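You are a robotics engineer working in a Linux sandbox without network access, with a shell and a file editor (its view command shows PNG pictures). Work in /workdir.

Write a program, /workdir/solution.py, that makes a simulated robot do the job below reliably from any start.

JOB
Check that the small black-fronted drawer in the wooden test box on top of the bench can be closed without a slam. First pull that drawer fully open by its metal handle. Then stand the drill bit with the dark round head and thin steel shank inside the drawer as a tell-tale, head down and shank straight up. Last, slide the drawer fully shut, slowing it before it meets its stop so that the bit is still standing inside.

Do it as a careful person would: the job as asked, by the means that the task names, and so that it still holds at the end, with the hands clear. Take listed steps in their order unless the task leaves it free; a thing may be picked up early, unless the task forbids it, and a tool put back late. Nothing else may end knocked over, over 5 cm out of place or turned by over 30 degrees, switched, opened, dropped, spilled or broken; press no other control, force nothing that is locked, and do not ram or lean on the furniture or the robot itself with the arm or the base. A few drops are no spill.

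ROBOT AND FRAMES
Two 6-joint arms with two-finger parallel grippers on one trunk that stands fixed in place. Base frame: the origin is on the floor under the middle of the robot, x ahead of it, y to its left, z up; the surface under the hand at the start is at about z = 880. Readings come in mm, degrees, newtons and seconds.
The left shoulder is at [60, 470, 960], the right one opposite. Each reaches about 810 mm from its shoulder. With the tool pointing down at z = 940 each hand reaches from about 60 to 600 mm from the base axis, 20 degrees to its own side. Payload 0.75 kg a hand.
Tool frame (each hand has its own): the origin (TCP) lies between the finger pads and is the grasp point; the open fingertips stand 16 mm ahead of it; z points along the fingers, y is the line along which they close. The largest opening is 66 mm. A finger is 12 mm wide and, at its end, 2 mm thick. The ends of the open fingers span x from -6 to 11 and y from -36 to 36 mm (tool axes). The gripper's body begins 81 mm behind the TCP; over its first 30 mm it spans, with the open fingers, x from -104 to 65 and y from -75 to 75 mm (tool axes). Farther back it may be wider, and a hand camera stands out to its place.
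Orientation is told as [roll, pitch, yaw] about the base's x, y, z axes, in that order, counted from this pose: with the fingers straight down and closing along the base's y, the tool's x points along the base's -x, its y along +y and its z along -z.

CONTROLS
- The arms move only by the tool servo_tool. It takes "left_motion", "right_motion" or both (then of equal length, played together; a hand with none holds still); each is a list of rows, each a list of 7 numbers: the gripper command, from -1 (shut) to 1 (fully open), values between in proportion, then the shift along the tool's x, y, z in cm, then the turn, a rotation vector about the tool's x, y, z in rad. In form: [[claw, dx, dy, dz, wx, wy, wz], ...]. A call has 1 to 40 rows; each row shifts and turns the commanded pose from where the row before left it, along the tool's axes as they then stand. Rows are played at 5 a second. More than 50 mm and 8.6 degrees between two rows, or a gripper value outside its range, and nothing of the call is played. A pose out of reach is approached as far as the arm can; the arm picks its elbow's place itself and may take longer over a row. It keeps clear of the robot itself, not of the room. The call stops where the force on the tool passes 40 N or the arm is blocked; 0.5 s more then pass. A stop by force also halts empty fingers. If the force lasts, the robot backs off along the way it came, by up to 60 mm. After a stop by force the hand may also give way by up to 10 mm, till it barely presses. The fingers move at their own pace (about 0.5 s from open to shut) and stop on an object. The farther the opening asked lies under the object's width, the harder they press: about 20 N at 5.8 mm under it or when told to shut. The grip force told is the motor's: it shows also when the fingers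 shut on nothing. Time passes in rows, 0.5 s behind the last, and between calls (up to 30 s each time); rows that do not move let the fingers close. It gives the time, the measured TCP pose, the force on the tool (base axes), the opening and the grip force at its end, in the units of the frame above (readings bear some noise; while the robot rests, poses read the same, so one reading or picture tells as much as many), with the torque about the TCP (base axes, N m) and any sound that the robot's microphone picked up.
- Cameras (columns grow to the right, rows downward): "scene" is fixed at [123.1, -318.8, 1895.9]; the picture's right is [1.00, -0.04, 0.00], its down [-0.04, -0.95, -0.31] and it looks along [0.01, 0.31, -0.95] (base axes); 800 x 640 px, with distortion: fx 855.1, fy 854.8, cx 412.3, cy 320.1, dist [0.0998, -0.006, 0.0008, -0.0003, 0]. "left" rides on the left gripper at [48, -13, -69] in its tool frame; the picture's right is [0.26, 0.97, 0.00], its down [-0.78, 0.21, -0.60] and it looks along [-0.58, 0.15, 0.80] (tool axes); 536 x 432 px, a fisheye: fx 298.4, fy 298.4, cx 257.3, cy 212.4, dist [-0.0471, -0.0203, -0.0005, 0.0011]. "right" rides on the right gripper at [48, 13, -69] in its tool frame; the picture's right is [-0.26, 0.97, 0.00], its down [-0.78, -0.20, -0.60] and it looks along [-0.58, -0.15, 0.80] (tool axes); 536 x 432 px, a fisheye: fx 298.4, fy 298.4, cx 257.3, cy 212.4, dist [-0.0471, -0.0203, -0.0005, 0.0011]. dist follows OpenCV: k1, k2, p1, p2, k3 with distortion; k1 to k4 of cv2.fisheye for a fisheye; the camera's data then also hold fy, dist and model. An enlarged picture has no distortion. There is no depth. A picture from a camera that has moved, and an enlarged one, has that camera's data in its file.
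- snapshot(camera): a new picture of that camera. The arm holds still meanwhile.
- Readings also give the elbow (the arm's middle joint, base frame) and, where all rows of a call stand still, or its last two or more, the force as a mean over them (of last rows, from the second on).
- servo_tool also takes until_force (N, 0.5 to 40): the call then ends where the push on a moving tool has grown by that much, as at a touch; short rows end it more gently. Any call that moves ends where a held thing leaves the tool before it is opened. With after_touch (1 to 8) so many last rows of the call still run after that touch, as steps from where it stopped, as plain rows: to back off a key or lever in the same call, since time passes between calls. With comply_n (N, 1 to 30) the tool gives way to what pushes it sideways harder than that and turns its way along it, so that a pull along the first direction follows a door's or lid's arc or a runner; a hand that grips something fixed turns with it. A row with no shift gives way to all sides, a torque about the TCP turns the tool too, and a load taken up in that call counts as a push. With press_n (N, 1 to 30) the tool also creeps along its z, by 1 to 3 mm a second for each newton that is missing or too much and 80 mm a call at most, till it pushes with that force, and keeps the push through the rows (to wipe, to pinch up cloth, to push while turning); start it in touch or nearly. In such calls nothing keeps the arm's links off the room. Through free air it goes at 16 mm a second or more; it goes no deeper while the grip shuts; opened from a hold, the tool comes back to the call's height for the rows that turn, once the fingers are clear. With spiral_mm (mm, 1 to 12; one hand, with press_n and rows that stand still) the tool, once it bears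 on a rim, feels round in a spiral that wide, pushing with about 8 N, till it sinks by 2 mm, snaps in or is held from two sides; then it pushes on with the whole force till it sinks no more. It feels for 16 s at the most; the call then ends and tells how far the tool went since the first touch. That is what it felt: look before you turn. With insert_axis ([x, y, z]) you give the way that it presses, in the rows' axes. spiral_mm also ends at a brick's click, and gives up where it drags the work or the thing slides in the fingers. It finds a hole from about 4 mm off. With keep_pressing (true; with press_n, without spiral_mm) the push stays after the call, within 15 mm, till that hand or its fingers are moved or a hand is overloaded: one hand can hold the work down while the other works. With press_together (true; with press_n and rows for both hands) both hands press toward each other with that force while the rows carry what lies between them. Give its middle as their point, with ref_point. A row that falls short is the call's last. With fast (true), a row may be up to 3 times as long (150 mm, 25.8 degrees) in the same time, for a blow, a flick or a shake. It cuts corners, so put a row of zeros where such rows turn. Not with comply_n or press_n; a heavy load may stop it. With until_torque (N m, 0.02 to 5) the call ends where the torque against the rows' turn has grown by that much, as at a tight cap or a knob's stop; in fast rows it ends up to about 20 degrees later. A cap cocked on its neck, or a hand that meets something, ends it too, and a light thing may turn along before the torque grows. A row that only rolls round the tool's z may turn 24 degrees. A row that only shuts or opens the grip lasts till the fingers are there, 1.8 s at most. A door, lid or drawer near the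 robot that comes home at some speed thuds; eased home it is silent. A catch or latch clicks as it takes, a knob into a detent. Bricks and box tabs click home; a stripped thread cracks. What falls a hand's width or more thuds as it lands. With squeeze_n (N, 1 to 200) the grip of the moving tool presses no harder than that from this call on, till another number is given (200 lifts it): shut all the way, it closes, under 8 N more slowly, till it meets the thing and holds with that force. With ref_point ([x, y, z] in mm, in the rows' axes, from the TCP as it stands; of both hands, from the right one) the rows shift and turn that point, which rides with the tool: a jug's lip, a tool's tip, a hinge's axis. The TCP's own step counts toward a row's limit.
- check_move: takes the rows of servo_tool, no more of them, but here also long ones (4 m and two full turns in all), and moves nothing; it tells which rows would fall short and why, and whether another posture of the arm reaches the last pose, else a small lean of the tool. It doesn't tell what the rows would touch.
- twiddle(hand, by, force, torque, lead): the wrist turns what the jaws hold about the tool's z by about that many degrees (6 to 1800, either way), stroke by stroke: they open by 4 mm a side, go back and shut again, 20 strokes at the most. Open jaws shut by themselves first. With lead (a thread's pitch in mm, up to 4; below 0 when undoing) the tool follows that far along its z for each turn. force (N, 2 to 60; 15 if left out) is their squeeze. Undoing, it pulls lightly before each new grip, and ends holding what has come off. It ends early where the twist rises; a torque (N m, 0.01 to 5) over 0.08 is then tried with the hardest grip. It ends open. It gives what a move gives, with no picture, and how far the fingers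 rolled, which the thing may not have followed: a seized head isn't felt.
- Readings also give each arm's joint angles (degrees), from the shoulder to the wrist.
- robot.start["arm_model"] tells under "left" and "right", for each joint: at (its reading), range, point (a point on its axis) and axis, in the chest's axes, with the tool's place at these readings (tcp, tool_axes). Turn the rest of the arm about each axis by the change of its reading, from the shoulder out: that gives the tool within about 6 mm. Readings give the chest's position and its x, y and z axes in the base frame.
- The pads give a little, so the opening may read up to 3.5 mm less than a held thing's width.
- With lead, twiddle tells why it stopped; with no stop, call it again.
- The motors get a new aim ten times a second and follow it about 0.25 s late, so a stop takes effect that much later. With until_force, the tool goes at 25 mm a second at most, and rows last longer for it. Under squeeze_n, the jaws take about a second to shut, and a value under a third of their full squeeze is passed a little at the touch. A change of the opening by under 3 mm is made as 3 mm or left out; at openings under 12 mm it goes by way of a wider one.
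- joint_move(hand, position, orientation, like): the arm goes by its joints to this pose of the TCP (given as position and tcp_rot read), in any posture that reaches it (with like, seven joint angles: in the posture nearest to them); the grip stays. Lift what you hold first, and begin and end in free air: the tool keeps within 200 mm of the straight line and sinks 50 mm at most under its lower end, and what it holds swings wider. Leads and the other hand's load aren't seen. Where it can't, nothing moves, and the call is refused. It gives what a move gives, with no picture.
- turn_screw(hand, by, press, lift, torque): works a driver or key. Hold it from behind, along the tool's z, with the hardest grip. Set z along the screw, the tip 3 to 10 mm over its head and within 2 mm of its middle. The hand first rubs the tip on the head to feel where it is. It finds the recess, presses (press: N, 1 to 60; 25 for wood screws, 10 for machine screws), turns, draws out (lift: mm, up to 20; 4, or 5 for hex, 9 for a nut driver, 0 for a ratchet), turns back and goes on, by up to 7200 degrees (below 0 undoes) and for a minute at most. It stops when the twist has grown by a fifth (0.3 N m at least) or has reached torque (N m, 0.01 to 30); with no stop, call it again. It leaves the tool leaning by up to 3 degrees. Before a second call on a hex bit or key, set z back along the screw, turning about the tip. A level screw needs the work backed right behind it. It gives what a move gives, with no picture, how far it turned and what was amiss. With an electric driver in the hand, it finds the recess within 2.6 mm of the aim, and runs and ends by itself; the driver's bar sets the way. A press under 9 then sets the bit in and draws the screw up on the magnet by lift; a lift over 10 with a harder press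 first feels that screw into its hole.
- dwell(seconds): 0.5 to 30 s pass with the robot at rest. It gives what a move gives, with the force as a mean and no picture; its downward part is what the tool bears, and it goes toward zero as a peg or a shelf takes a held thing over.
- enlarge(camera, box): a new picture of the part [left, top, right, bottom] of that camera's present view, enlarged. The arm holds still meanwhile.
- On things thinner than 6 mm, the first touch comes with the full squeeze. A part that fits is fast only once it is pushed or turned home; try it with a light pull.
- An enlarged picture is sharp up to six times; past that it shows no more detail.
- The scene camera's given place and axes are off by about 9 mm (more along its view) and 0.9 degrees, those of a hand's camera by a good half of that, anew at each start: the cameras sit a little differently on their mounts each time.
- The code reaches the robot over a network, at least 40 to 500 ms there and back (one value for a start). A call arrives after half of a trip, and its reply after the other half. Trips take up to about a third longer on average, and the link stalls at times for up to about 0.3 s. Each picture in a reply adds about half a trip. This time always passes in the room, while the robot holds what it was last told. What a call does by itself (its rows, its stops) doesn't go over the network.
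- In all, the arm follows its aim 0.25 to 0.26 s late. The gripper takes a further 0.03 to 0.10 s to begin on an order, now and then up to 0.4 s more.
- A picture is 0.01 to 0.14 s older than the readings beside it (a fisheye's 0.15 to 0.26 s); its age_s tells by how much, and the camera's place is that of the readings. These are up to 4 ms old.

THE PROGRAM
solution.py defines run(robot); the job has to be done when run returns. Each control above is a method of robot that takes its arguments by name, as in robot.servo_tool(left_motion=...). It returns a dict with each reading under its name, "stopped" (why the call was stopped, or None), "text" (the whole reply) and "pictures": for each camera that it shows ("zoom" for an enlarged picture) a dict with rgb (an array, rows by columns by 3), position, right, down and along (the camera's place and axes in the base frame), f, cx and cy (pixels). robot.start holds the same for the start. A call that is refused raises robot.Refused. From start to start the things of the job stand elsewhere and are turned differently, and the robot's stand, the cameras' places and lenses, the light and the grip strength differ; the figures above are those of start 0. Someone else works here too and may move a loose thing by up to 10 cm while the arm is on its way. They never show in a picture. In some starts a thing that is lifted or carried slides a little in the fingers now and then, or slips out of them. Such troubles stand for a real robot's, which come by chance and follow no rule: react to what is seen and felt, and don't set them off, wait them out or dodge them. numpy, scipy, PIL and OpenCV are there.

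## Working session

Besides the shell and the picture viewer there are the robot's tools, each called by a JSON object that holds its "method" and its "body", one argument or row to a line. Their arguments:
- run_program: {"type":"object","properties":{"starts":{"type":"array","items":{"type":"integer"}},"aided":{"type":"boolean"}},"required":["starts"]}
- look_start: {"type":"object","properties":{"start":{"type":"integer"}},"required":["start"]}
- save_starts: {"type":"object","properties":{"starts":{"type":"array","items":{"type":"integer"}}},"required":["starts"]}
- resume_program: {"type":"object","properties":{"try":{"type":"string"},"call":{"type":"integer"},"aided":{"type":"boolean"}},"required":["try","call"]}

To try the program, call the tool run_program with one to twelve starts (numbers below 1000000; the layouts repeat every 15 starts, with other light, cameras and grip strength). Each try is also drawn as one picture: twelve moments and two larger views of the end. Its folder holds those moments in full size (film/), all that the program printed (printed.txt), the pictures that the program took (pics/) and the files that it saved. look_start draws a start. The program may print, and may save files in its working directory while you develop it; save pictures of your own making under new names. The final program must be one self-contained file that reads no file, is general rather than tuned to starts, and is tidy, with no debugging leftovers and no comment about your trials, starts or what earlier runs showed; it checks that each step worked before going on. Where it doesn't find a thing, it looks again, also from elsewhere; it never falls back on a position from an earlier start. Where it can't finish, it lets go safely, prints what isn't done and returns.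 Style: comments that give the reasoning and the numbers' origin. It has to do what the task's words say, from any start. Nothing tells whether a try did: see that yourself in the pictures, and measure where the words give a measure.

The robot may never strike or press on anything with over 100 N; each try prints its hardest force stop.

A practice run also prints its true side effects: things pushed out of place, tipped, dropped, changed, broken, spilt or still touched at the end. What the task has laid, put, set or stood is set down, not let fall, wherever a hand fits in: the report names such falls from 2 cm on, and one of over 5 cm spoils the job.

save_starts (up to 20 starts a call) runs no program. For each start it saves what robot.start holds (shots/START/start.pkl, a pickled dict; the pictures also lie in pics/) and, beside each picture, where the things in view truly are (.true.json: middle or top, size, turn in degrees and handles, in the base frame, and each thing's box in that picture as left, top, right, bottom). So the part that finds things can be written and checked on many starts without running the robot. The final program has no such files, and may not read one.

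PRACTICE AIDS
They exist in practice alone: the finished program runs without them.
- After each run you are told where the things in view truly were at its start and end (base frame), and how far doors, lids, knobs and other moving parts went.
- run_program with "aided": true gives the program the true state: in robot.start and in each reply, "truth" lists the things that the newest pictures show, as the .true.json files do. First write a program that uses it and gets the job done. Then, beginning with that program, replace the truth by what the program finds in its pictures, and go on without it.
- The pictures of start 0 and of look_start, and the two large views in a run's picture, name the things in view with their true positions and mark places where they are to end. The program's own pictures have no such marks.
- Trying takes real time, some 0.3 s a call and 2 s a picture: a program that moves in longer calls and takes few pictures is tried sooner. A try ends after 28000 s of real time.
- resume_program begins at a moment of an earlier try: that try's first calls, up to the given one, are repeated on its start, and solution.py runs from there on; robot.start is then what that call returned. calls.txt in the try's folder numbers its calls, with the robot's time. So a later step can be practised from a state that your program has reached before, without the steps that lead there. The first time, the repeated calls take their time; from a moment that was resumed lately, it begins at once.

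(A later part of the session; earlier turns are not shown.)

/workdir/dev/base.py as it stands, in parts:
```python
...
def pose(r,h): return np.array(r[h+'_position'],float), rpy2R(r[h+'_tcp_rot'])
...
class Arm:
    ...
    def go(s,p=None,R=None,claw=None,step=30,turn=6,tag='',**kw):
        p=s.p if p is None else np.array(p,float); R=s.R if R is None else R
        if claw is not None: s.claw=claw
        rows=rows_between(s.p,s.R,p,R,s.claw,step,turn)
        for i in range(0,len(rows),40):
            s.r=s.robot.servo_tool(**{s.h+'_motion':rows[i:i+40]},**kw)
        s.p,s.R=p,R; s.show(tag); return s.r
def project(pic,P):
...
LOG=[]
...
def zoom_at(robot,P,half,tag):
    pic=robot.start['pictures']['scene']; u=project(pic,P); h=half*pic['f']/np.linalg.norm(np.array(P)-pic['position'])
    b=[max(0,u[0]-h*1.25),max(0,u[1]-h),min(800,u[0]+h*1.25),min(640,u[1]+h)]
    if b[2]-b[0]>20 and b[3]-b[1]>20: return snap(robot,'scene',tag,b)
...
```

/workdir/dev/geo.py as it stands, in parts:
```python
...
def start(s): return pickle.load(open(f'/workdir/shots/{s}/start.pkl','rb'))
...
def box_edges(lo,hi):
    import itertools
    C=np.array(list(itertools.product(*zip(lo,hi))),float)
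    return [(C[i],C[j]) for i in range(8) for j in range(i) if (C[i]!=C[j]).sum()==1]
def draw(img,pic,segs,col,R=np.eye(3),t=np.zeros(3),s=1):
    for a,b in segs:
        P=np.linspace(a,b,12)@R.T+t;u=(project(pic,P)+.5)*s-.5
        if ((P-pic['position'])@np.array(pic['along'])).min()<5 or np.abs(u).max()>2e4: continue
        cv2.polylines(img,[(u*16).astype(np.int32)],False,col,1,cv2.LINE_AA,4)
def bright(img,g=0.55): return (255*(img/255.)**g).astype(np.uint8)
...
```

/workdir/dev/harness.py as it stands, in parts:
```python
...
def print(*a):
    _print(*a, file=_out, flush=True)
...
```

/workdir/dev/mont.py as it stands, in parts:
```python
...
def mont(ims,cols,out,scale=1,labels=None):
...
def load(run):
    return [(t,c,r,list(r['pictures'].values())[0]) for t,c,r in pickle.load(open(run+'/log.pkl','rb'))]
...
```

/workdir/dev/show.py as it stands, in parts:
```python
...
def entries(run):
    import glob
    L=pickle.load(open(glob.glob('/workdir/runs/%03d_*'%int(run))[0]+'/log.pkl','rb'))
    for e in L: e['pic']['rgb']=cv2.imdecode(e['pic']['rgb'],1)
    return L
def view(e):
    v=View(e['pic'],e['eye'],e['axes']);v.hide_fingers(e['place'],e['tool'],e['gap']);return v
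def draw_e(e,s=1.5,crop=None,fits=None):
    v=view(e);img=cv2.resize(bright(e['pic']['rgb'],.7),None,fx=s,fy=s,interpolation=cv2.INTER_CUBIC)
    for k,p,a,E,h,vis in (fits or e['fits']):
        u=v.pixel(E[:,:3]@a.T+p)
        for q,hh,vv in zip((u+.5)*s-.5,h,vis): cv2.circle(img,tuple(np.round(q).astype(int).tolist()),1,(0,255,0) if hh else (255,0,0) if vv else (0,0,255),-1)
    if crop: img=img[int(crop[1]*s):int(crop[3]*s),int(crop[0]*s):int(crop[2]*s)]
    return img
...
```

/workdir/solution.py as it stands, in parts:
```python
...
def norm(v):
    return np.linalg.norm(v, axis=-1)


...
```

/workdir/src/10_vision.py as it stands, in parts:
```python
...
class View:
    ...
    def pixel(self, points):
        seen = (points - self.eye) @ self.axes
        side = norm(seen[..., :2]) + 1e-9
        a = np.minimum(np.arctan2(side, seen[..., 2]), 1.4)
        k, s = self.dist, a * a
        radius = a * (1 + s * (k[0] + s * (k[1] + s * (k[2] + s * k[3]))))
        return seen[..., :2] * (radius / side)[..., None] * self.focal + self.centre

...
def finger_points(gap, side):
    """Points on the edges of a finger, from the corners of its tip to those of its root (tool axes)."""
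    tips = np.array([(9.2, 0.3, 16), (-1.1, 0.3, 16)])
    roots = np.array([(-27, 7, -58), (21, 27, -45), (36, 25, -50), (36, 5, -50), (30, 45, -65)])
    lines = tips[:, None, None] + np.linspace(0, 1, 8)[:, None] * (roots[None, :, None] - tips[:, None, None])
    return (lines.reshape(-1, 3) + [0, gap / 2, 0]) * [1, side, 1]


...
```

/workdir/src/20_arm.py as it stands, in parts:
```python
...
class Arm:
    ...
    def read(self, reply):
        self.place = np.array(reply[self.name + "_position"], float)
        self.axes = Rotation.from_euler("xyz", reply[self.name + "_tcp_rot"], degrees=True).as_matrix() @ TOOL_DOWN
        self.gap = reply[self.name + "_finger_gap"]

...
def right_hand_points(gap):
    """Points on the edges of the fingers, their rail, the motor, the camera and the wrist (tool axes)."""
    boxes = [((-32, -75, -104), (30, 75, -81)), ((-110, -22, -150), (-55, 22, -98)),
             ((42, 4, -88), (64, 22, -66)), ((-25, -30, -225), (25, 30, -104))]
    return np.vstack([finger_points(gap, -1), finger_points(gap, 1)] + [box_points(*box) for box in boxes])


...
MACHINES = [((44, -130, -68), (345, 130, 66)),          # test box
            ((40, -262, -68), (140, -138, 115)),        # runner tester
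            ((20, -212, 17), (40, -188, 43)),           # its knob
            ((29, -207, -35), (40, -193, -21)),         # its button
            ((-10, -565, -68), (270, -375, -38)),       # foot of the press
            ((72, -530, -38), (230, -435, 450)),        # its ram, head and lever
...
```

{"method": "run_program", "body": {
  "starts": [0,1,2,3,4,5],
  "aided": true
}}

```text
start 0: the program ran to its end; ended at 137 s after 94 calls; force stops 0; side effects: none; picture: runs/010_start0/film.png
truly, at the start (base frame, mm): test drawer middle [523.0, 110.0, 937.0], slid to 0.0 (shut 0.0, open 220.0); 26 mm cup bit middle [291.0, -266.0, 914.0], turned -130.0 degrees; runner tester switch middle [397.0, -90.0, 978.0], turned to -0.0 degrees (shut 0.0, open 90.0); runner tester zero button middle [403.0, -90.0, 920.0], slid to -0.0 (shut 0.0, open 5.0); branding press ram middle [469.0, -360.0, 1043.0], slid to -0.0 (shut 0.0, open 44.0); blank plaque middle [289.0, -435.0, 889.0], turned -90.0 degrees; dowels drawer middle [444.0, 44.0, 716.0], slid to 0.0 (shut 0.0, open 336.0); die heater switch middle [347.0, -515.0, 928.0], turned to -0.0 degrees (shut 0.0, open 90.0)
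truly, at the end (base frame, mm): test drawer middle [523.0, 110.0, 937.0], slid to -0.0 (shut 0.0, open 220.0); 26 mm cup bit middle [526.0, 108.0, 953.0], turned -95.0 degrees; runner tester switch middle [397.0, -90.0, 978.0], turned to -0.0 degrees (shut 0.0, open 90.0); runner tester zero button middle [403.0, -90.0, 920.0], slid to -0.0 (shut 0.0, open 5.0); dowels drawer middle [444.0, 44.0, 716.0], slid to 0.0 (shut 0.0, open 336.0); branding press ram middle [469.0, -360.0, 1043.0], slid to -0.0 (shut 0.0, open 44.0); blank plaque middle [289.0, -435.0, 889.0], turned -90.0 degrees; die heater switch middle [347.0, -515.0, 928.0], turned to -0.0 degrees (shut 0.0, open 90.0); branding press lever middle [473.0, -415.0, 1280.0], turned to -0.0 degrees (shut 0.0, open 80.0)
truly, parts that move: test drawer slides from 0 (shut) to 220 (open) mm: 0 at the start, 0 to 220 on the way, -0 at the end; runner tester switch turns from 0 (shut) to 90 (open) degrees: -0 at the start, -0 to -0 on the way, -0 at the end; runner tester zero button slides from 0 (shut) to 5 (open) mm: -0 at the start, -0 to -0 on the way, -0 at the end; branding press ram slides from 0 (shut) to 44 (open) mm: -0 at the start, -0 to -0 on the way, -0 at the end; dowels drawer slides from 0 (shut) to 336 (open) mm: 0 at the start, 0 to 0 on the way, 0 at the end; die heater switch turns from 0 (shut) to 90 (open) degrees: -0 at the start, -0 to -0 on the way, -0 at the end; branding press lever turns from 0 (shut) to 80 (open) degrees: -0 at the start, -0 to -0 on the way, -0 at the end; screws drawer slides from 0 (shut) to 336 (open) mm: 0 at the start, 0 to 0 on the way, 0 at the end

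start 1: the program ran to its end; ended at 61 s after 36 calls; force stops 0; side effects: none; picture: runs/010_start1/film.png
truly, at the start (base frame, mm): test drawer middle [523.0, 160.0, 937.0], slid to 0.0 (shut 0.0, open 220.0); 26 mm cup bit middle [261.0, -328.0, 914.0], turned 126.0 degrees; runner tester switch middle [397.0, -40.0, 978.0], turned to -0.0 degrees (shut 0.0, open 90.0); runner tester zero button middle [403.0, -40.0, 920.0], slid to -0.0 (shut 0.0, open 5.0); white divider middle [370.0, 692.0, 887.0], turned 180.0 degrees; branding press ram middle [469.0, -310.0, 1043.0], slid to -0.0 (shut 0.0, open 44.0); grooved carcass middle [370.0, 502.0, 927.0], turned 180.0 degrees; cable hole sample middle [570.0, 702.0, 890.0], turned 180.0 degrees; cable sleeve middle [540.0, 592.0, 894.0], turned -180.0 degrees; blank plaque middle [289.0, -442.0, 889.0], turned -90.0 degrees; branding press lever middle [473.0, -365.0, 1280.0], turned to -0.0 degrees (shut 0.0, open 80.0); die heater switch middle [347.0, -465.0, 928.0], turned to -0.0 degrees (shut 0.0, open 90.0); dowels drawer middle [444.0, 94.0, 716.0], slid to 0.0 (shut 0.0, open 336.0); mortised block middle [590.0, 482.0, 899.0], turned 180.0 degrees
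truly, at the end (base frame, mm): test drawer middle [303.0, 160.0, 937.0], slid to 220.0 (shut 0.0, open 220.0); 26 mm cup bit middle [261.0, -328.0, 914.0], turned 126.0 degrees; test drawer tray top [319.0, 160.0, 919.0], turned -90.0 degrees; blank plaque middle [289.0, -442.0, 889.0], turned -90.0 degrees; die heater switch middle [347.0, -465.0, 928.0], turned to -0.0 degrees (shut 0.0, open 90.0); branding press ram middle [469.0, -310.0, 1043.0], slid to -0.0 (shut 0.0, open 44.0); batch sample middle [284.0, -630.0, 889.0], turned -90.0 degrees; runner tester switch middle [397.0, -40.0, 978.0], turned to -0.0 degrees (shut 0.0, open 90.0); runner tester zero button middle [403.0, -40.0, 920.0], slid to -0.0 (shut 0.0, open 5.0); latches drawer middle [444.0, -500.0, 716.0], slid to 0.0 (shut 0.0, open 336.0); branding press lever middle [473.0, -365.0, 1280.0], turned to -0.0 degrees (shut 0.0, open 80.0); thickness gauge ram middle [459.0, -670.0, 1042.0], slid to 0.0 (shut 0.0, open 45.0); grooved carcass middle [370.0, 502.0, 927.0], turned 180.0 degrees; thickness gauge start button middle [314.0, -745.0, 921.0], slid to -0.0 (shut 0.0, open 5.0)
truly, parts that move: test drawer slides from 0 (shut) to 220 (open) mm: 0 at the start, 0 to 220 on the way, 220 at the end; runner tester switch turns from 0 (shut) to 90 (open) degrees: -0 at the start, -0 to -0 on the way, -0 at the end; runner tester zero button slides from 0 (shut) to 5 (open) mm: -0 at the start, -0 to -0 on the way, -0 at the end; branding press ram slides from 0 (shut) to 44 (open) mm: -0 at the start, -0 to -0 on the way, -0 at the end; branding press lever turns from 0 (shut) to 80 (open) degrees: -0 at the start, -0 to -0 on the way, -0 at the end; die heater switch turns from 0 (shut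) to 90 (open) degrees: -0 at the start, -0 to -0 on the way, -0 at the end; dowels drawer slides from 0 (shut) to 336 (open) mm: 0 at the start, 0 to 0 on the way, 0 at the end; screws drawer slides from 0 (shut) to 336 (open) mm: 0 at the start, 0 to 0 on the way, 0 at the end
EXC Trouble('the bit is no longer where it was')

start 2: the program ran to its end; ended at 66 s after 43 calls; force stops 1, the hardest at 40 N; side effects: cup bit is still touched; runner tester switch is still touched; picture: runs/010_start2/film.png
truly, at the start (base frame, mm): test drawer middle [623.0, 160.0, 937.0], slid to 0.0 (shut 0.0, open 220.0); 26 mm cup bit middle [481.0, -5.0, 914.0], turned -17.0 degrees; runner tester switch middle [497.0, -40.0, 978.0], turned to -0.0 degrees (shut 0.0, open 90.0); runner tester zero button middle [503.0, -40.0, 920.0], slid to -0.0 (shut 0.0, open 5.0); blank plaque middle [389.0, -209.0, 889.0], turned -90.0 degrees; grooved carcass middle [470.0, 502.0, 927.0], turned 180.0 degrees; dowels drawer middle [544.0, 94.0, 716.0], slid to 0.0 (shut 0.0, open 336.0)
truly, at the end (base frame, mm): test drawer middle [403.0, 160.0, 937.0], slid to 220.0 (shut 0.0, open 220.0); 26 mm cup bit middle [480.0, -3.0, 915.0], turned -17.0 degrees; test drawer tray top [419.0, 160.0, 919.0], turned -90.0 degrees; runner tester zero button middle [503.0, -40.0, 920.0], slid to -0.0 (shut 0.0, open 5.0); runner tester switch middle [497.0, -40.0, 978.0], turned to 0.0 degrees (shut 0.0, open 90.0); blank plaque middle [389.0, -209.0, 889.0], turned -90.0 degrees; dowels drawer middle [544.0, 94.0, 716.0], slid to 0.0 (shut 0.0, open 336.0); branding press ram middle [569.0, -310.0, 1043.0], slid to -0.0 (shut 0.0, open 44.0); grooved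 carcass middle [470.0, 502.0, 927.0], turned 180.0 degrees; screws drawer middle [544.0, 94.0, 533.0], slid to 0.0 (shut 0.0, open 336.0)
truly, parts that move: test drawer slides from 0 (shut) to 220 (open) mm: 0 at the start, 0 to 220 on the way, 220 at the end; runner tester switch turns from 0 (shut) to 90 (open) degrees: -0 at the start, -0 to 0.2 on the way, 0 at the end; runner tester zero button slides from 0 (shut) to 5 (open) mm: -0 at the start, -0 to -0 on the way, -0 at the end; dowels drawer slides from 0 (shut) to 336 (open) mm: 0 at the start, 0 to 0 on the way, 0 at the end; die heater switch turns from 0 (shut) to 90 (open) degrees: -0 at the start, -0 to -0 on the way, -0 at the end; branding press ram slides from 0 (shut) to 44 (open) mm: -0 at the start, -0 to -0 on the way, -0 at the end; branding press lever turns from 0 (shut) to 80 (open) degrees: -0 at the start, -0 to -0 on the way, -0 at the end; screws drawer slides from 0 (shut) to 336 (open) mm: 0 at the start, 0 to 0 on the way, 0 at the end
EXC Trouble('the right arm was stopped: stopped in row 4 (right hand): the force on the tool passed its limit at 40 N (the readings are from after the stop); the commanded pose is now the measured one')

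start 3: the program ran to its end; ended at 125 s after 91 calls; force stops 0; side effects: none; picture: runs/010_start3/film.png
truly, at the start (base frame, mm): test drawer middle [573.0, 160.0, 937.0], slid to 0.0 (shut 0.0, open 220.0); 26 mm cup bit middle [329.0, -76.0, 914.0], turned 36.0 degrees; runner tester switch middle [447.0, -40.0, 978.0], turned to -0.0 degrees (shut 0.0, open 90.0); blank plaque middle [339.0, -164.0, 889.0], turned -90.0 degrees; runner tester zero button middle [453.0, -40.0, 920.0], slid to -0.0 (shut 0.0, open 5.0); branding press ram middle [519.0, -310.0, 1043.0], slid to -0.0 (shut 0.0, open 44.0); grooved carcass middle [420.0, 502.0, 927.0], turned 180.0 degrees; dowels drawer middle [494.0, 94.0, 716.0], slid to 0.0 (shut 0.0, open 336.0); branding press lever middle [523.0, -365.0, 1280.0], turned to -0.0 degrees (shut 0.0, open 80.0)
truly, at the end (base frame, mm): test drawer middle [573.0, 160.0, 937.0], slid to -0.0 (shut 0.0, open 220.0); 26 mm cup bit middle [558.0, 130.0, 953.0], turned 48.0 degrees; runner tester switch middle [447.0, -40.0, 978.0], turned to -0.0 degrees (shut 0.0, open 90.0); blank plaque middle [339.0, -164.0, 889.0], turned -90.0 degrees; runner tester zero button middle [453.0, -40.0, 920.0], slid to -0.0 (shut 0.0, open 5.0); dowels drawer middle [494.0, 94.0, 716.0], slid to 0.0 (shut 0.0, open 336.0); branding press ram middle [519.0, -310.0, 1043.0], slid to -0.0 (shut 0.0, open 44.0); grooved carcass middle [420.0, 502.0, 927.0], turned 180.0 degrees; die heater switch middle [397.0, -465.0, 928.0], turned to -0.0 degrees (shut 0.0, open 90.0); branding press lever middle [523.0, -365.0, 1280.0], turned to -0.0 degrees (shut 0.0, open 80.0)
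truly, parts that move: test drawer slides from 0 (shut) to 220 (open) mm: 0 at the start, 0 to 220 on the way, -0 at the end; runner tester switch turns from 0 (shut) to 90 (open) degrees: -0 at the start, -0 to -0 on the way, -0 at the end; runner tester zero button slides from 0 (shut) to 5 (open) mm: -0 at the start, -0 to -0 on the way, -0 at the end; branding press ram slides from 0 (shut) to 44 (open) mm: -0 at the start, -0 to -0 on the way, -0 at the end; dowels drawer slides from 0 (shut) to 336 (open) mm: 0 at the start, 0 to 0 on the way, 0 at the end; branding press lever turns from 0 (shut) to 80 (open) degrees: -0 at the start, -0 to -0 on the way, -0 at the end; die heater switch turns from 0 (shut) to 90 (open) degrees: -0 at the start, -0 to -0 on the way, -0 at the end; screws drawer slides from 0 (shut) to 336 (open) mm: 0 at the start, 0 to 0 on the way, 0 at the end

start 4: the program ran to its end; ended at 12 s after 7 calls; force stops 0; side effects: none; picture: runs/010_start4/film.png
truly, at the start (base frame, mm): test drawer middle [623.0, 60.0, 937.0], slid to 0.0 (shut 0.0, open 220.0); 26 mm cup bit middle [391.0, -118.0, 914.0], turned 97.0 degrees; blank plaque middle [389.0, -219.0, 889.0], turned -90.0 degrees; runner tester switch middle [497.0, -140.0, 978.0], turned to -0.0 degrees (shut 0.0, open 90.0); runner tester zero button middle [503.0, -140.0, 920.0], slid to -0.0 (shut 0.0, open 5.0); grooved carcass middle [470.0, 402.0, 927.0], turned 180.0 degrees; dowels drawer middle [544.0, -6.0, 716.0], slid to 0.0 (shut 0.0, open 336.0)
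truly, at the end (base frame, mm): test drawer middle [623.0, 60.0, 937.0], slid to 0.0 (shut 0.0, open 220.0); 26 mm cup bit middle [391.0, -118.0, 914.0], turned 97.0 degrees; runner tester switch middle [497.0, -140.0, 978.0], turned to -0.0 degrees (shut 0.0, open 90.0); runner tester zero button middle [503.0, -140.0, 920.0], slid to -0.0 (shut 0.0, open 5.0); blank plaque middle [389.0, -219.0, 889.0], turned -90.0 degrees; dowels drawer middle [544.0, -6.0, 716.0], slid to 0.0 (shut 0.0, open 336.0); grooved carcass middle [470.0, 402.0, 927.0], turned 180.0 degrees; branding press ram middle [569.0, -410.0, 1043.0], slid to -0.0 (shut 0.0, open 44.0); die heater switch middle [447.0, -565.0, 928.0], turned to -0.0 degrees (shut 0.0, open 90.0)
truly, parts that move: test drawer slides from 0 (shut) to 220 (open) mm: 0 at the start, 0 to 0 on the way, 0 at the end; runner tester switch turns from 0 (shut) to 90 (open) degrees: -0 at the start, -0 to -0 on the way, -0 at the end; runner tester zero button slides from 0 (shut) to 5 (open) mm: -0 at the start, -0 to -0 on the way, -0 at the end; dowels drawer slides from 0 (shut) to 336 (open) mm: 0 at the start, 0 to 0 on the way, 0 at the end; die heater switch turns from 0 (shut) to 90 (open) degrees: -0 at the start, -0 to -0 on the way, -0 at the end; branding press ram slides from 0 (shut) to 44 (open) mm: -0 at the start, -0 to -0 on the way, -0 at the end
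EXC Trouble("the drawer's front was not seen from near")

start 5: the program ran to its end; ended at 63 s after 38 calls; force stops 0; side effects: none; picture: runs/010_start5/film.png
truly, at the start (base frame, mm): test drawer middle [573.0, 110.0, 937.0], slid to 0.0 (shut 0.0, open 220.0); 26 mm cup bit middle [385.0, -74.0, 914.0], turned 124.0 degrees; runner tester switch middle [447.0, -90.0, 978.0], turned to -0.0 degrees (shut 0.0, open 90.0); runner tester zero button middle [453.0, -90.0, 920.0], slid to -0.0 (shut 0.0, open 5.0); blank plaque middle [339.0, -294.0, 889.0], turned -90.0 degrees; branding press ram middle [519.0, -360.0, 1043.0], slid to -0.0 (shut 0.0, open 44.0); dowels drawer middle [494.0, 44.0, 716.0], slid to 0.0 (shut 0.0, open 336.0)
truly, at the end (base frame, mm): test drawer middle [353.0, 110.0, 937.0], slid to 220.0 (shut 0.0, open 220.0); 26 mm cup bit middle [385.0, -74.0, 914.0], turned 124.0 degrees; test drawer tray top [369.0, 110.0, 919.0], turned -90.0 degrees; runner tester switch middle [447.0, -90.0, 978.0], turned to -0.0 degrees (shut 0.0, open 90.0); runner tester zero button middle [453.0, -90.0, 920.0], slid to -0.0 (shut 0.0, open 5.0); blank plaque middle [339.0, -294.0, 889.0], turned -90.0 degrees; dowels drawer middle [494.0, 44.0, 716.0], slid to 0.0 (shut 0.0, open 336.0); branding press ram middle [519.0, -360.0, 1043.0], slid to -0.0 (shut 0.0, open 44.0); die heater switch middle [397.0, -515.0, 928.0], turned to -0.0 degrees (shut 0.0, open 90.0); screws drawer middle [494.0, 44.0, 533.0], slid to 0.0 (shut 0.0, open 336.0)
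truly, parts that move: test drawer slides from 0 (shut) to 220 (open) mm: 0 at the start, 0 to 220 on the way, 220 at the end; runner tester switch turns from 0 (shut) to 90 (open) degrees: -0 at the start, -0 to -0 on the way, -0 at the end; runner tester zero button slides from 0 (shut) to 5 (open) mm: -0 at the start, -0 to -0 on the way, -0 at the end; branding press ram slides from 0 (shut) to 44 (open) mm: -0 at the start, -0 to -0 on the way, -0 at the end; dowels drawer slides from 0 (shut) to 336 (open) mm: 0 at the start, 0 to 0 on the way, 0 at the end; die heater switch turns from 0 (shut) to 90 (open) degrees: -0 at the start, -0 to -0 on the way, -0 at the end; branding press lever turns from 0 (shut) to 80 (open) degrees: -0 at the start, -0 to -0 on the way, -0 at the end; screws drawer slides from 0 (shut) to 336 (open) mm: 0 at the start, 0 to 0 on the way, 0 at the end
EXC Trouble('the bit is no longer where it was')
```

```bash
cd /workdir; for s in 1 2 4 5; do echo == $s; grep -v "^ *File\|^    [a-z~^]\|^$\|^Trace\|\^\^" runs/010_start$s/trace.txt | tail -n $([ $s = 2 ] && echo 17 || echo 9) | cut -c1-150; done; head -5 runs/010_start1/trace.txt
sed -i "s#glob.glob('/workdir/runs/%03d_\*'%int(run))\[0\]#glob.glob('/workdir/runs/%03d_start%s'%(int(str(run).split('.')[0]),(str(run)+'.*').split('.')[1]))[0]#" dev/show.py
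```

```text
== 1
 30 L open_drawer<<module>     t53 p[  82.7  217.7 1016.4] lag[-1.   3.8 10.8] r2.4 F[ -3 -14   1] g43.7
 31 R find_bit<<module>        t55 p[ 195.3 -125.6 1092.2] lag[ 1.3  3.3 -2.1] r0.5 F[ -1 -13  -8] g65.9
 32   bit err[29.8 -5.6 -3.8] lean[-2.4 -2.3] head 33/33 shank 41/42 ([261.0, -328.0, 914.0], 0)
plan (np.float64(34.0), np.float64(17.08740419341512), array([ -74.7, -490.1,  -68. ]), np.float64(0.0)) (np.float64(34.0), np.float64(10.232273727316
 33 R pick_bit<<module>        t59 p[ 218.2 -331.6 1019.1] lag[ 1.6 -0.9 -1.7] r0.7 F[-1 10  5] g65.9
 34   bit err[18.5  4.6  4.5] lean[-2.4  0. ] head 32/32 shank 31/42 ([261.0, -328.0, 914.0], 0)
 35 R lower_to<pick_bit        t61 p[ 244.1 -323.3  981. ] lag[ 0.9 -0.1 -4.1] r1.3 F[-2  1  8] g35.9
 36   bit err[12.9  5.1  3.1] lean[-1.7  1. ] head 33/33 shank 16/42 ([261.0, -328.0, 914.0], 0)
<run_path>.Trouble: the bit is no longer where it was
== 2
 31   bit err[ -2.9  15.7 -10.4] lean[-11.7  -4.8] head 27/27 shank 2/2 ([481.0, -5.0, 914.0], 0)
 32 R find_bit<<module>        t51 p[ 295.  -326.  1088.6] lag[-0.1  1.5  1.3] r0.6 F[7 9 7] g65.9
 33   bit err[-5.9 31.  -7. ] lean[-12.2   9.4] head 32/32 shank 17/31 ([481.0, -5.0, 914.0], 0)
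 33   bit err[ -0.4 100.7   3.1] lean[ 12.7 -15. ] head 14/16 shank 7/7 ([481.0, -5.0, 914.0], 0)
 34 R find_bit<<module>        t54 p[ 294.7  -77.6 1094.6] lag[ 0.2  3.1 -4.7] r0.8 F[ -6 -14 -10] g65.9
 35   bit err[  8.7  19.9 -11.4] lean[0.2 1.1] head 33/33 shank 40/42 ([481.0, -5.0, 914.0], 0)
plan (np.float64(34.0), np.float64(-11.213608344184578), array([  24.8, -141.1,  -68. ]), np.float64(20.0)) (np.float64(34.0), np.float64(-5.108826418
 36 R pick_bit<<module>        t59 p[ 420.8  -13.3 1014. ] lag[ 1.1  3.  -4.3] r0.1 F[-10 -16  -3] g65.9
 37   bit err[ 1.3  6.7 -5.4] lean[-4.3 -0.5] head 33/33 shank 36/42 ([481.0, -5.0, 914.0], 0)
 38 R lower_to<pick_bit        t60 p[449.2 -10.3 974.4] lag[ 1.7  0.  -7.3] r0.8 F[-1 -2  4] g35.9
 39   bit err[ 0.5  5.5 -4. ] lean[-2.6 -0.1] head 32/33 shank 34/42 ([481.0, -5.0, 914.0], 0)
 40 R lower_to<pick_bit        t62 p[465.   -4.8 949. ] lag[ 1.8  0.5 -6.3] r0.8 F[-4 -3  4] g35.9
 41   bit err[ 0.8  5.2 -1.7] lean[-0.8  0.4] head 32/33 shank 33/42 ([481.0, -5.0, 914.0], 0)
 42 R bring<pick_bit           t64 p[468.4   7.9 939.1] lag[ 15.3  -7.8 -10.8] r2.0 F[-28 -24   4] g36.3
   !! 43 stopped in row 4 (right hand): the force on the tool passed its limit at 40 N (the readings are from after the stop); the commanded pose is n
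 43 R bring<pick_bit           t66 p[467.8  10.5 937.8] lag[0. 0. 0.] r0.0 F[-1 -2 -1] g35.9
<run_path>.Trouble: the right arm was stopped: stopped in row 4 (right hand): the force on the tool passed its limit at 40 N (the readings are from af
== 4
  3   front err[-14.3  -8.5 -11.2] rot[1.7 3.2 0.3] panel 85/88 handle 36/40 0.0
  3   front err[-21.8  -6.4  -9.5] rot[ 0.5  1.6 -3.5] panel 85/88 handle 23/40 0.0
  3   front err[-21.8  -6.4  -9.5] rot[ 0.5  1.6 -3.4] panel 85/88 handle 23/40 0.0
  3   front err[-21.9  -6.7  -9.4] rot[ 0.6  1.5 -3.2] panel 85/88 handle 23/40 0.0
  4 L grip_handle<open_drawer  t10 p[ 391.9   44.8 1018.8] lag[ 2.  1. -2.] r0.2 F[-9 19 -7] g66.0
      front none
  6 L lower_to<grip_handle     t12 p[422.   44.3 976.9] lag[ 1.8  2.8 -7.2] r0.6 F[ 1 -3  6] g43.9
      front none
<run_path>.Trouble: the drawer's front was not seen from near
== 5
 32   bit err[ 19.5   8.7 -12.9] lean[2.3 3.7] head 32/32 shank 30/33 ([385.0, -74.0, 914.0], 0)
plan (np.float64(32.0), np.float64(13.631290995864678), array([ -14.4, -184.3,  -68. ]), np.float64(10.0)) (np.float64(32.0), np.float64(13.7944301134
 33 R pick_bit<<module>        t58 p[ 335.8  -83.1 1014.4] lag[-0.3  4.1 -3.6] r0.2 F[ -7 -17  -4] g66.0
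 34   bit err[ 8.6  0.6 -1.9] lean[0.9 0.1] head 31/32 shank 40/42 ([385.0, -74.0, 914.0], 0)
 35 R lower_to<pick_bit        t60 p[358.6 -78.  982.5] lag[  1.   -1.3 -10.7] r1.1 F[1 4 7] g36.0
 36   bit err[ 6.6  1.  -1.3] lean[1.6 0.1] head 31/33 shank 39/42 ([385.0, -74.0, 914.0], 0)
 37 R lower_to<pick_bit        t62 p[377.4 -76.8 951. ] lag[ 2.5  1.6 -4.2] r0.2 F[-10 -15  -1] g36.0
 38   bit err[ 5.1  1.2 -0.4] lean[2.  0.2] head 29/33 shank 38/42 ([385.0, -74.0, 914.0], 0)
<run_path>.Trouble: the bit is no longer where it was
  1 R draw_hands_back<<module> t2 p[ 189.9 -248.  1089.2] lag[ 0.1 -2.   0.8] r0.4 F[ 6 10  5] g65.9
  2 L draw_hands_back<<module> t6 p[ 116.6  622.4 1090.3] lag[-1.6 -1.9 -0.3] r0.8 F[5 8 6] g65.9
  3 L draw_hands_back<<module> t13 p[ 116.   251.8 1081.1] lag[-1.  -1.8  8.9] r2.0 F[-2 11 -7] g65.9
  4 L find_drawer<<module>     t17 p[ 195.3  139.9 1074.2] lag[-0.3  0.1 10.8] r2.1 F[ 3 14 -6] g65.9
  5   front err[-1.5 -1.8  1.1] rot[ 3.9  2.9 -5. ] panel 79/83 handle 24/40 0.0
```

```bash
cd /workdir; python3 dev/show.py 4 0.85 10.1:36 10.5:38 10.2:37,41 10.4:3,5,7 10.2:31
```

```text
(no output)
```

View /workdir/view/a.png

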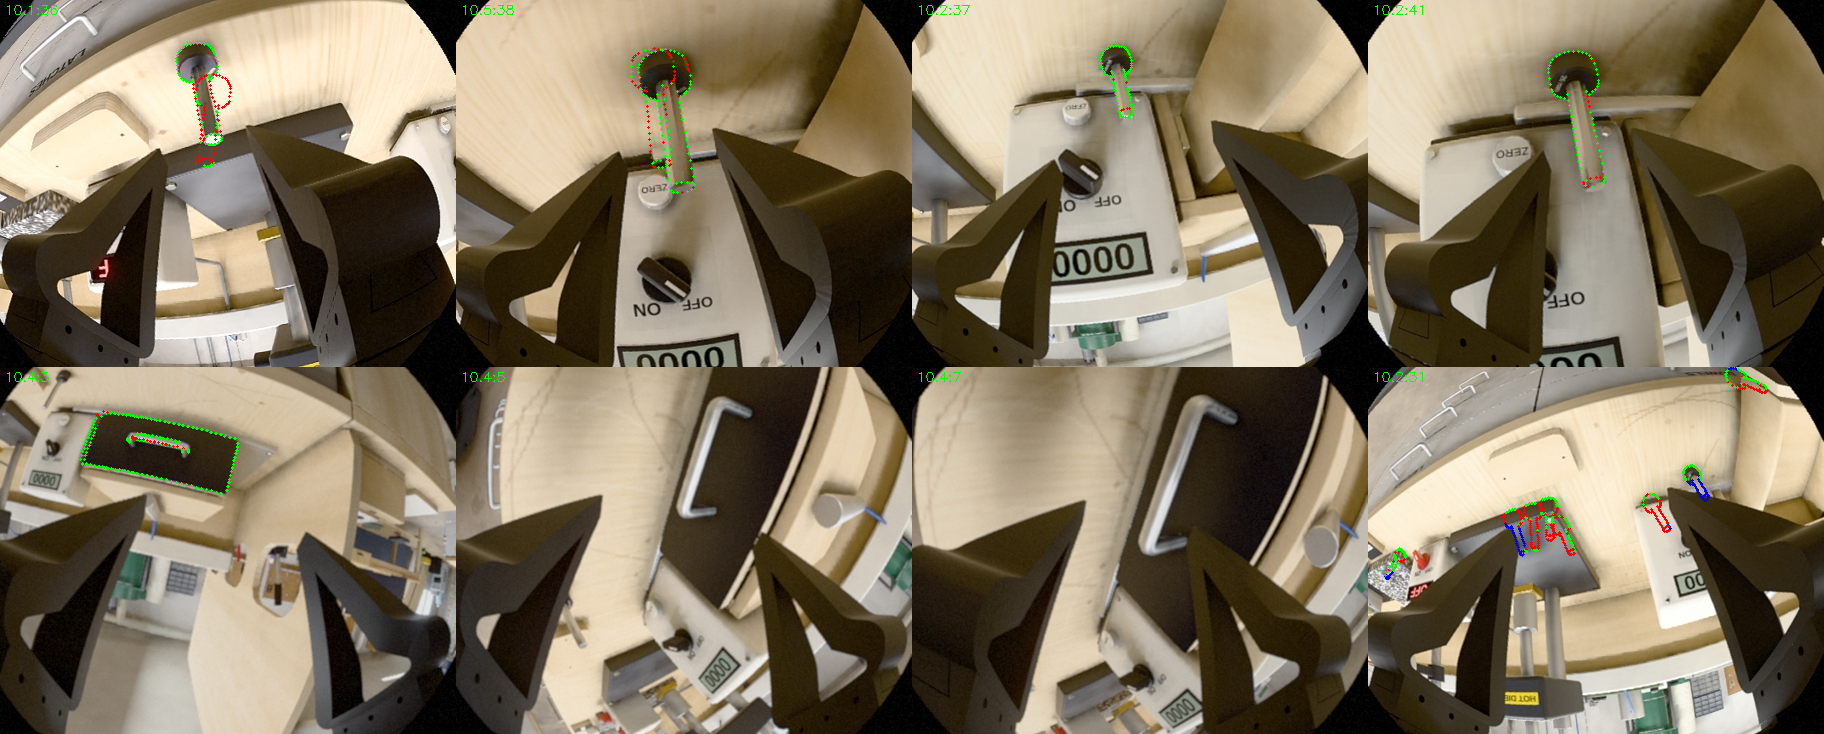

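```bash
cd /workdir; ls runs/010_start2/film; python3 - <<'E'
import cv2
im=cv2.imread('runs/010_start2/film.png');print(im.shape)
import glob
fs=sorted(glob.glob('runs/010_start2/film/*'))
for f in fs[-3:]: print(f,cv2.imread(f).shape)
h=im.shape[0]
cv2.imwrite('view/a.png',im[int(h*.58):])
E
```

```text
00_0s.png
01_6s.png
02_12s.png
03_17s.png
04_23s.png
05_30s.png
06_42s.png
07_48s.png
08_54s.png
09_60s.png
10_66s.png
11_66s.png
(1000, 1280, 3)
runs/010_start2/film/09_60s.png (400, 640, 3)
runs/010_start2/film/10_66s.png (400, 640, 3)
runs/010_start2/film/11_66s.png (400, 640, 3)
```

View /workdir/view/a.png

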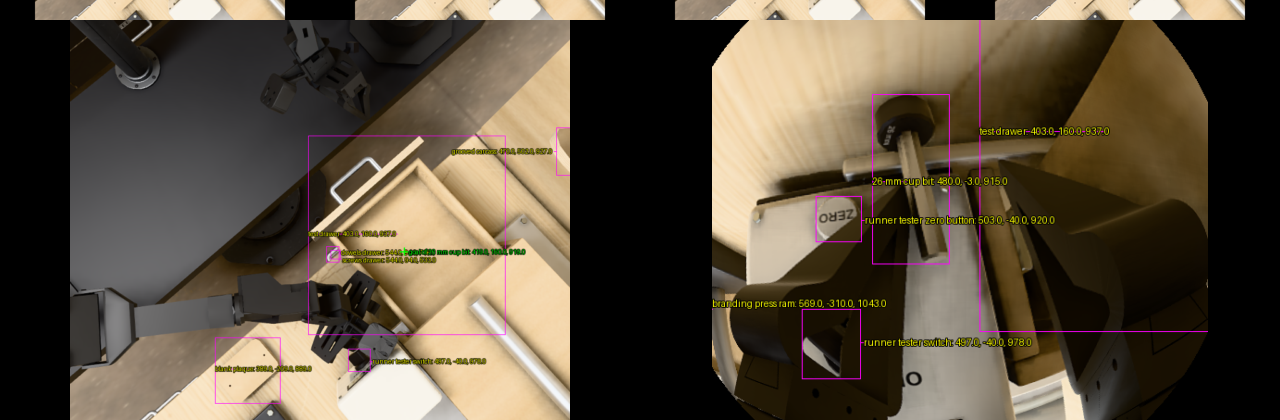

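```bash
cd /workdir; cat > dev/p4.py <<'E'
def run(robot):
    A=Arm(robot,'right');L=Arm(robot,'left')
    pic=robot.start['pictures']['scene'];eye=np.array(pic['position']);print(eye)
    L.go([150,300,1100])
    P=np.array([330,-230,1150.])
    A.go([200,-300,1100],claw=0.09)
    zoom_at(robot,[500,-30,980],75,'tester')
    v=(eye-P)/np.linalg.norm(eye-P)
    z=np.array([.75,.66,0]);z-=v*(z@v);z/=np.linalg.norm(z)
    for name,x in (('mx',-v),('y',np.cross(v,z)),):
        R=np.array([x,np.cross(z,x),z]).T
        A.go(P,R,tag=name); r=zoom_at(robot,P-60*z,100,name); LOG[-1][2]['pose']=pose(A.r,'right')
    pickle.dump(LOG,open('log.pkl','wb'))
E
cat dev/base.py dev/p4.py > solution.py
```

```text
(no output)
```

{"method": "run_program", "body": {
  "starts": [2],
  "aided": true
}}

```text
start 2: the program ran to its end; ended at 13 s after 7 calls; force stops 0; side effects: none; picture: runs/011_start2/film.png
truly, at the start (base frame, mm): test drawer middle [623.0, 160.0, 937.0], slid to 0.0 (shut 0.0, open 220.0); 26 mm cup bit middle [481.0, -5.0, 914.0], turned -17.0 degrees; runner tester switch middle [497.0, -40.0, 978.0], turned to -0.0 degrees (shut 0.0, open 90.0); runner tester zero button middle [503.0, -40.0, 920.0], slid to -0.0 (shut 0.0, open 5.0); blank plaque middle [389.0, -209.0, 889.0], turned -90.0 degrees; grooved carcass middle [470.0, 502.0, 927.0], turned 180.0 degrees; dowels drawer middle [544.0, 94.0, 716.0], slid to 0.0 (shut 0.0, open 336.0)
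truly, at the end (base frame, mm): test drawer middle [623.0, 160.0, 937.0], slid to 0.0 (shut 0.0, open 220.0); 26 mm cup bit middle [481.0, -5.0, 914.0], turned -17.0 degrees; branding press ram middle [569.0, -310.0, 1043.0], slid to -0.0 (shut 0.0, open 44.0); blank plaque middle [389.0, -209.0, 889.0], turned -90.0 degrees; branding press lever middle [573.0, -365.0, 1280.0], turned to -0.0 degrees (shut 0.0, open 80.0); runner tester switch middle [497.0, -40.0, 978.0], turned to -0.0 degrees (shut 0.0, open 90.0); runner tester zero button middle [503.0, -40.0, 920.0], slid to -0.0 (shut 0.0, open 5.0); grooved carcass middle [470.0, 502.0, 927.0], turned 180.0 degrees
truly, parts that move: test drawer slides from 0 (shut) to 220 (open) mm: 0 at the start, 0 to 0 on the way, 0 at the end; runner tester switch turns from 0 (shut) to 90 (open) degrees: -0 at the start, -0 to -0 on the way, -0 at the end; runner tester zero button slides from 0 (shut) to 5 (open) mm: -0 at the start, -0 to -0 on the way, -0 at the end; dowels drawer slides from 0 (shut) to 336 (open) mm: 0 at the start, 0 to 0 on the way, 0 at the end; die heater switch turns from 0 (shut) to 90 (open) degrees: -0 at the start, -0 to -0 on the way, -0 at the end; branding press ram slides from 0 (shut) to 44 (open) mm: -0 at the start, -0 to -0 on the way, -0 at the end; branding press lever turns from 0 (shut) to 80 (open) degrees: -0 at the start, -0 to -0 on the way, -0 at the end
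[ 361.3   24.6 1896.4]
 left t 1.6 p [ 153.   297.8 1101.1] err [ 3.  -2.2  1.1] rerr [-0.1 -0.4  0.1] F [4.8, -9.1, 8.1] gap 65.9 0.1 None [] []
 right t 4.5 p [ 202.3 -298.4 1101.1] err [2.3 1.6 1.1] rerr [ 0.7 -0.2  0.1] F [4.9, 8.7, 5.4] gap 35.9 0.0 None [] []
mx right t 9.0 p [ 328.9 -234.8 1157.2] err [-1.1 -4.8  7.2] rerr [ 1.2 -0.5 -0.2] F [-0.8, 1.0, 4.7] gap 35.9 0.0 None [] []
y right t 13.1 p [ 328.2 -234.  1155.4] err [-1.8 -4.   5.4] rerr [ 1.  -0.5  0.2] F [-1.6, 2.1, 6.6] gap 35.9 0.0 None [] []
```

```bash
cd /workdir; cat > /tmp/a.py <<'E'
import sys,glob; sys.path.insert(0,'/workdir/dev')
from geo import *
for f in sorted(glob.glob('/workdir/src/*.py')): exec(open(f).read())
L=load('runs/011_start2');ims=[]
for t,c,r,p in L:
    img=bright(p['rgb'],.42).copy()
    if t=='tester':
        img=bright(p['rgb'],.8).copy()
        u=project(p,[[497,-40,978],[503,-40,920],[481,-5,949],[481,-5,894]])
        for q in u: cv2.circle(img,tuple(q.astype(int).tolist()),3,(255,0,0),-1)
        for b in MACHINES[1:4]: draw(img,p,box_edges(*b),(0,200,0),t=np.array([468,160,948]))
        ims.append(img[60:560,150:650]);continue
    P,R=r['pose']
    for q in project(p,right_hand_points(36)@R.T+P): cv2.circle(img,tuple(q.astype(int).tolist()),1,(0,255,0),-1)
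    ims.append(img[:,60:740])
mont(ims[1:]+ims[:1],3,'view/a.png')
E
python3 /tmp/a.py
```

```text
(no output)
```

View /workdir/view/a.png

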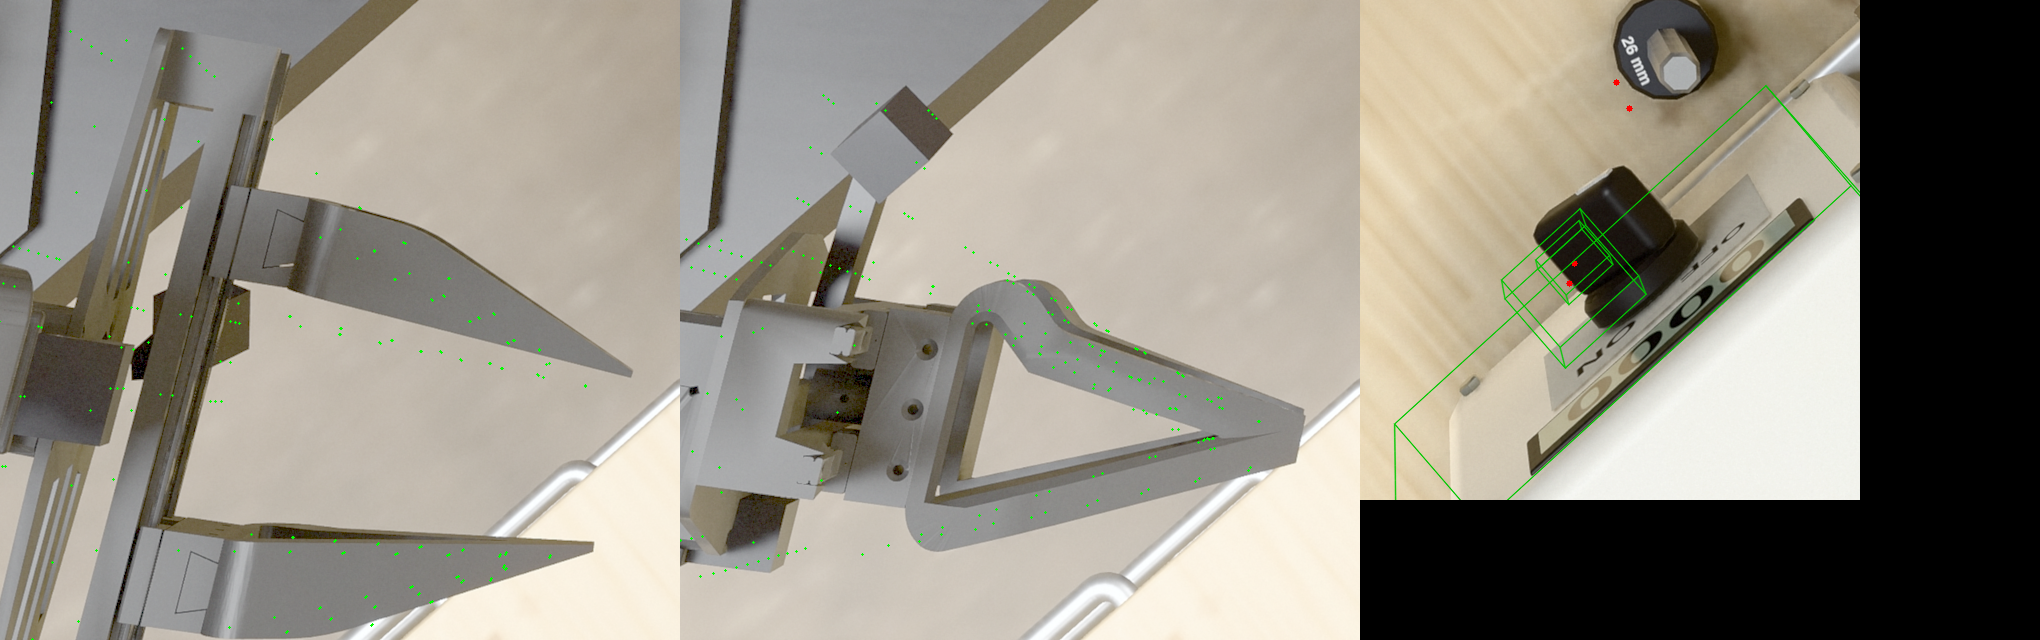

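```bash
cd /workdir; cat > /tmp/a.py <<'E'
import sys; sys.path.insert(0,'/workdir/dev')
from show import *
def fp(gap,side):
    st=np.array([(16,-2,10,0,2),(-29,-25,15,3,24),(-50,-37,23,5,25),(-60,-33,20,6,25)],float)
    zs=np.linspace(16,-60,12);x0,x1,y0,y1=(np.interp(-zs,-st[:,0],st[:,i]) for i in range(1,5))
    return np.vstack([np.stack([x,side*(y+gap/2),zs],1) for x in(x0,x1) for y in (y0,y1)])
ims=[]
L={e['n']:e for e in entries('10.1')}
e=L[36];ims.append(draw_e(e,2.7,(190,40,290,200),e['fits'][:1]));ims.append(draw_e(e,2.7,(190,40,290,200),[('',np.zeros(3),np.eye(3),np.zeros((1,10)),[0],[0])]))
for run,n in(('10.1',36),('10.4',5)):
    e=[e for e in entries(run) if e['n']==n][0];v=view(e);img=bright(e['pic']['rgb'],.6).copy()
    for s in(-1,1):
        h=cv2.convexHull(v.pixel(fp(e['gap'],s)@e['tool'].T+e['place']).astype(np.int32));cv2.polylines(img,[h],True,(0,255,0))
        h=cv2.convexHull(v.pixel(finger_points(e['gap'],s)@e['tool'].T+e['place']).astype(np.int32));cv2.polylines(img,[h],True,(255,0,0))
    ims.append(img)
top=np.hstack([i[:432] for i in ims])
ims=[]
for run in('10.1','10.2','10.3','10.5'):
    e=[e for e in entries(run) if e['hand']=='left'][2];ims.append(draw_e(e,1.6,(150,0,400,300)))
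bot=np.hstack(ims);W=min(top.shape[1],bot.shape[1])
cv2.imwrite('view/a.png',np.vstack([top[:,:W],bot[:,:W]])[...,::-1])
E
python3 /tmp/a.py
```

```text
(no output)
```

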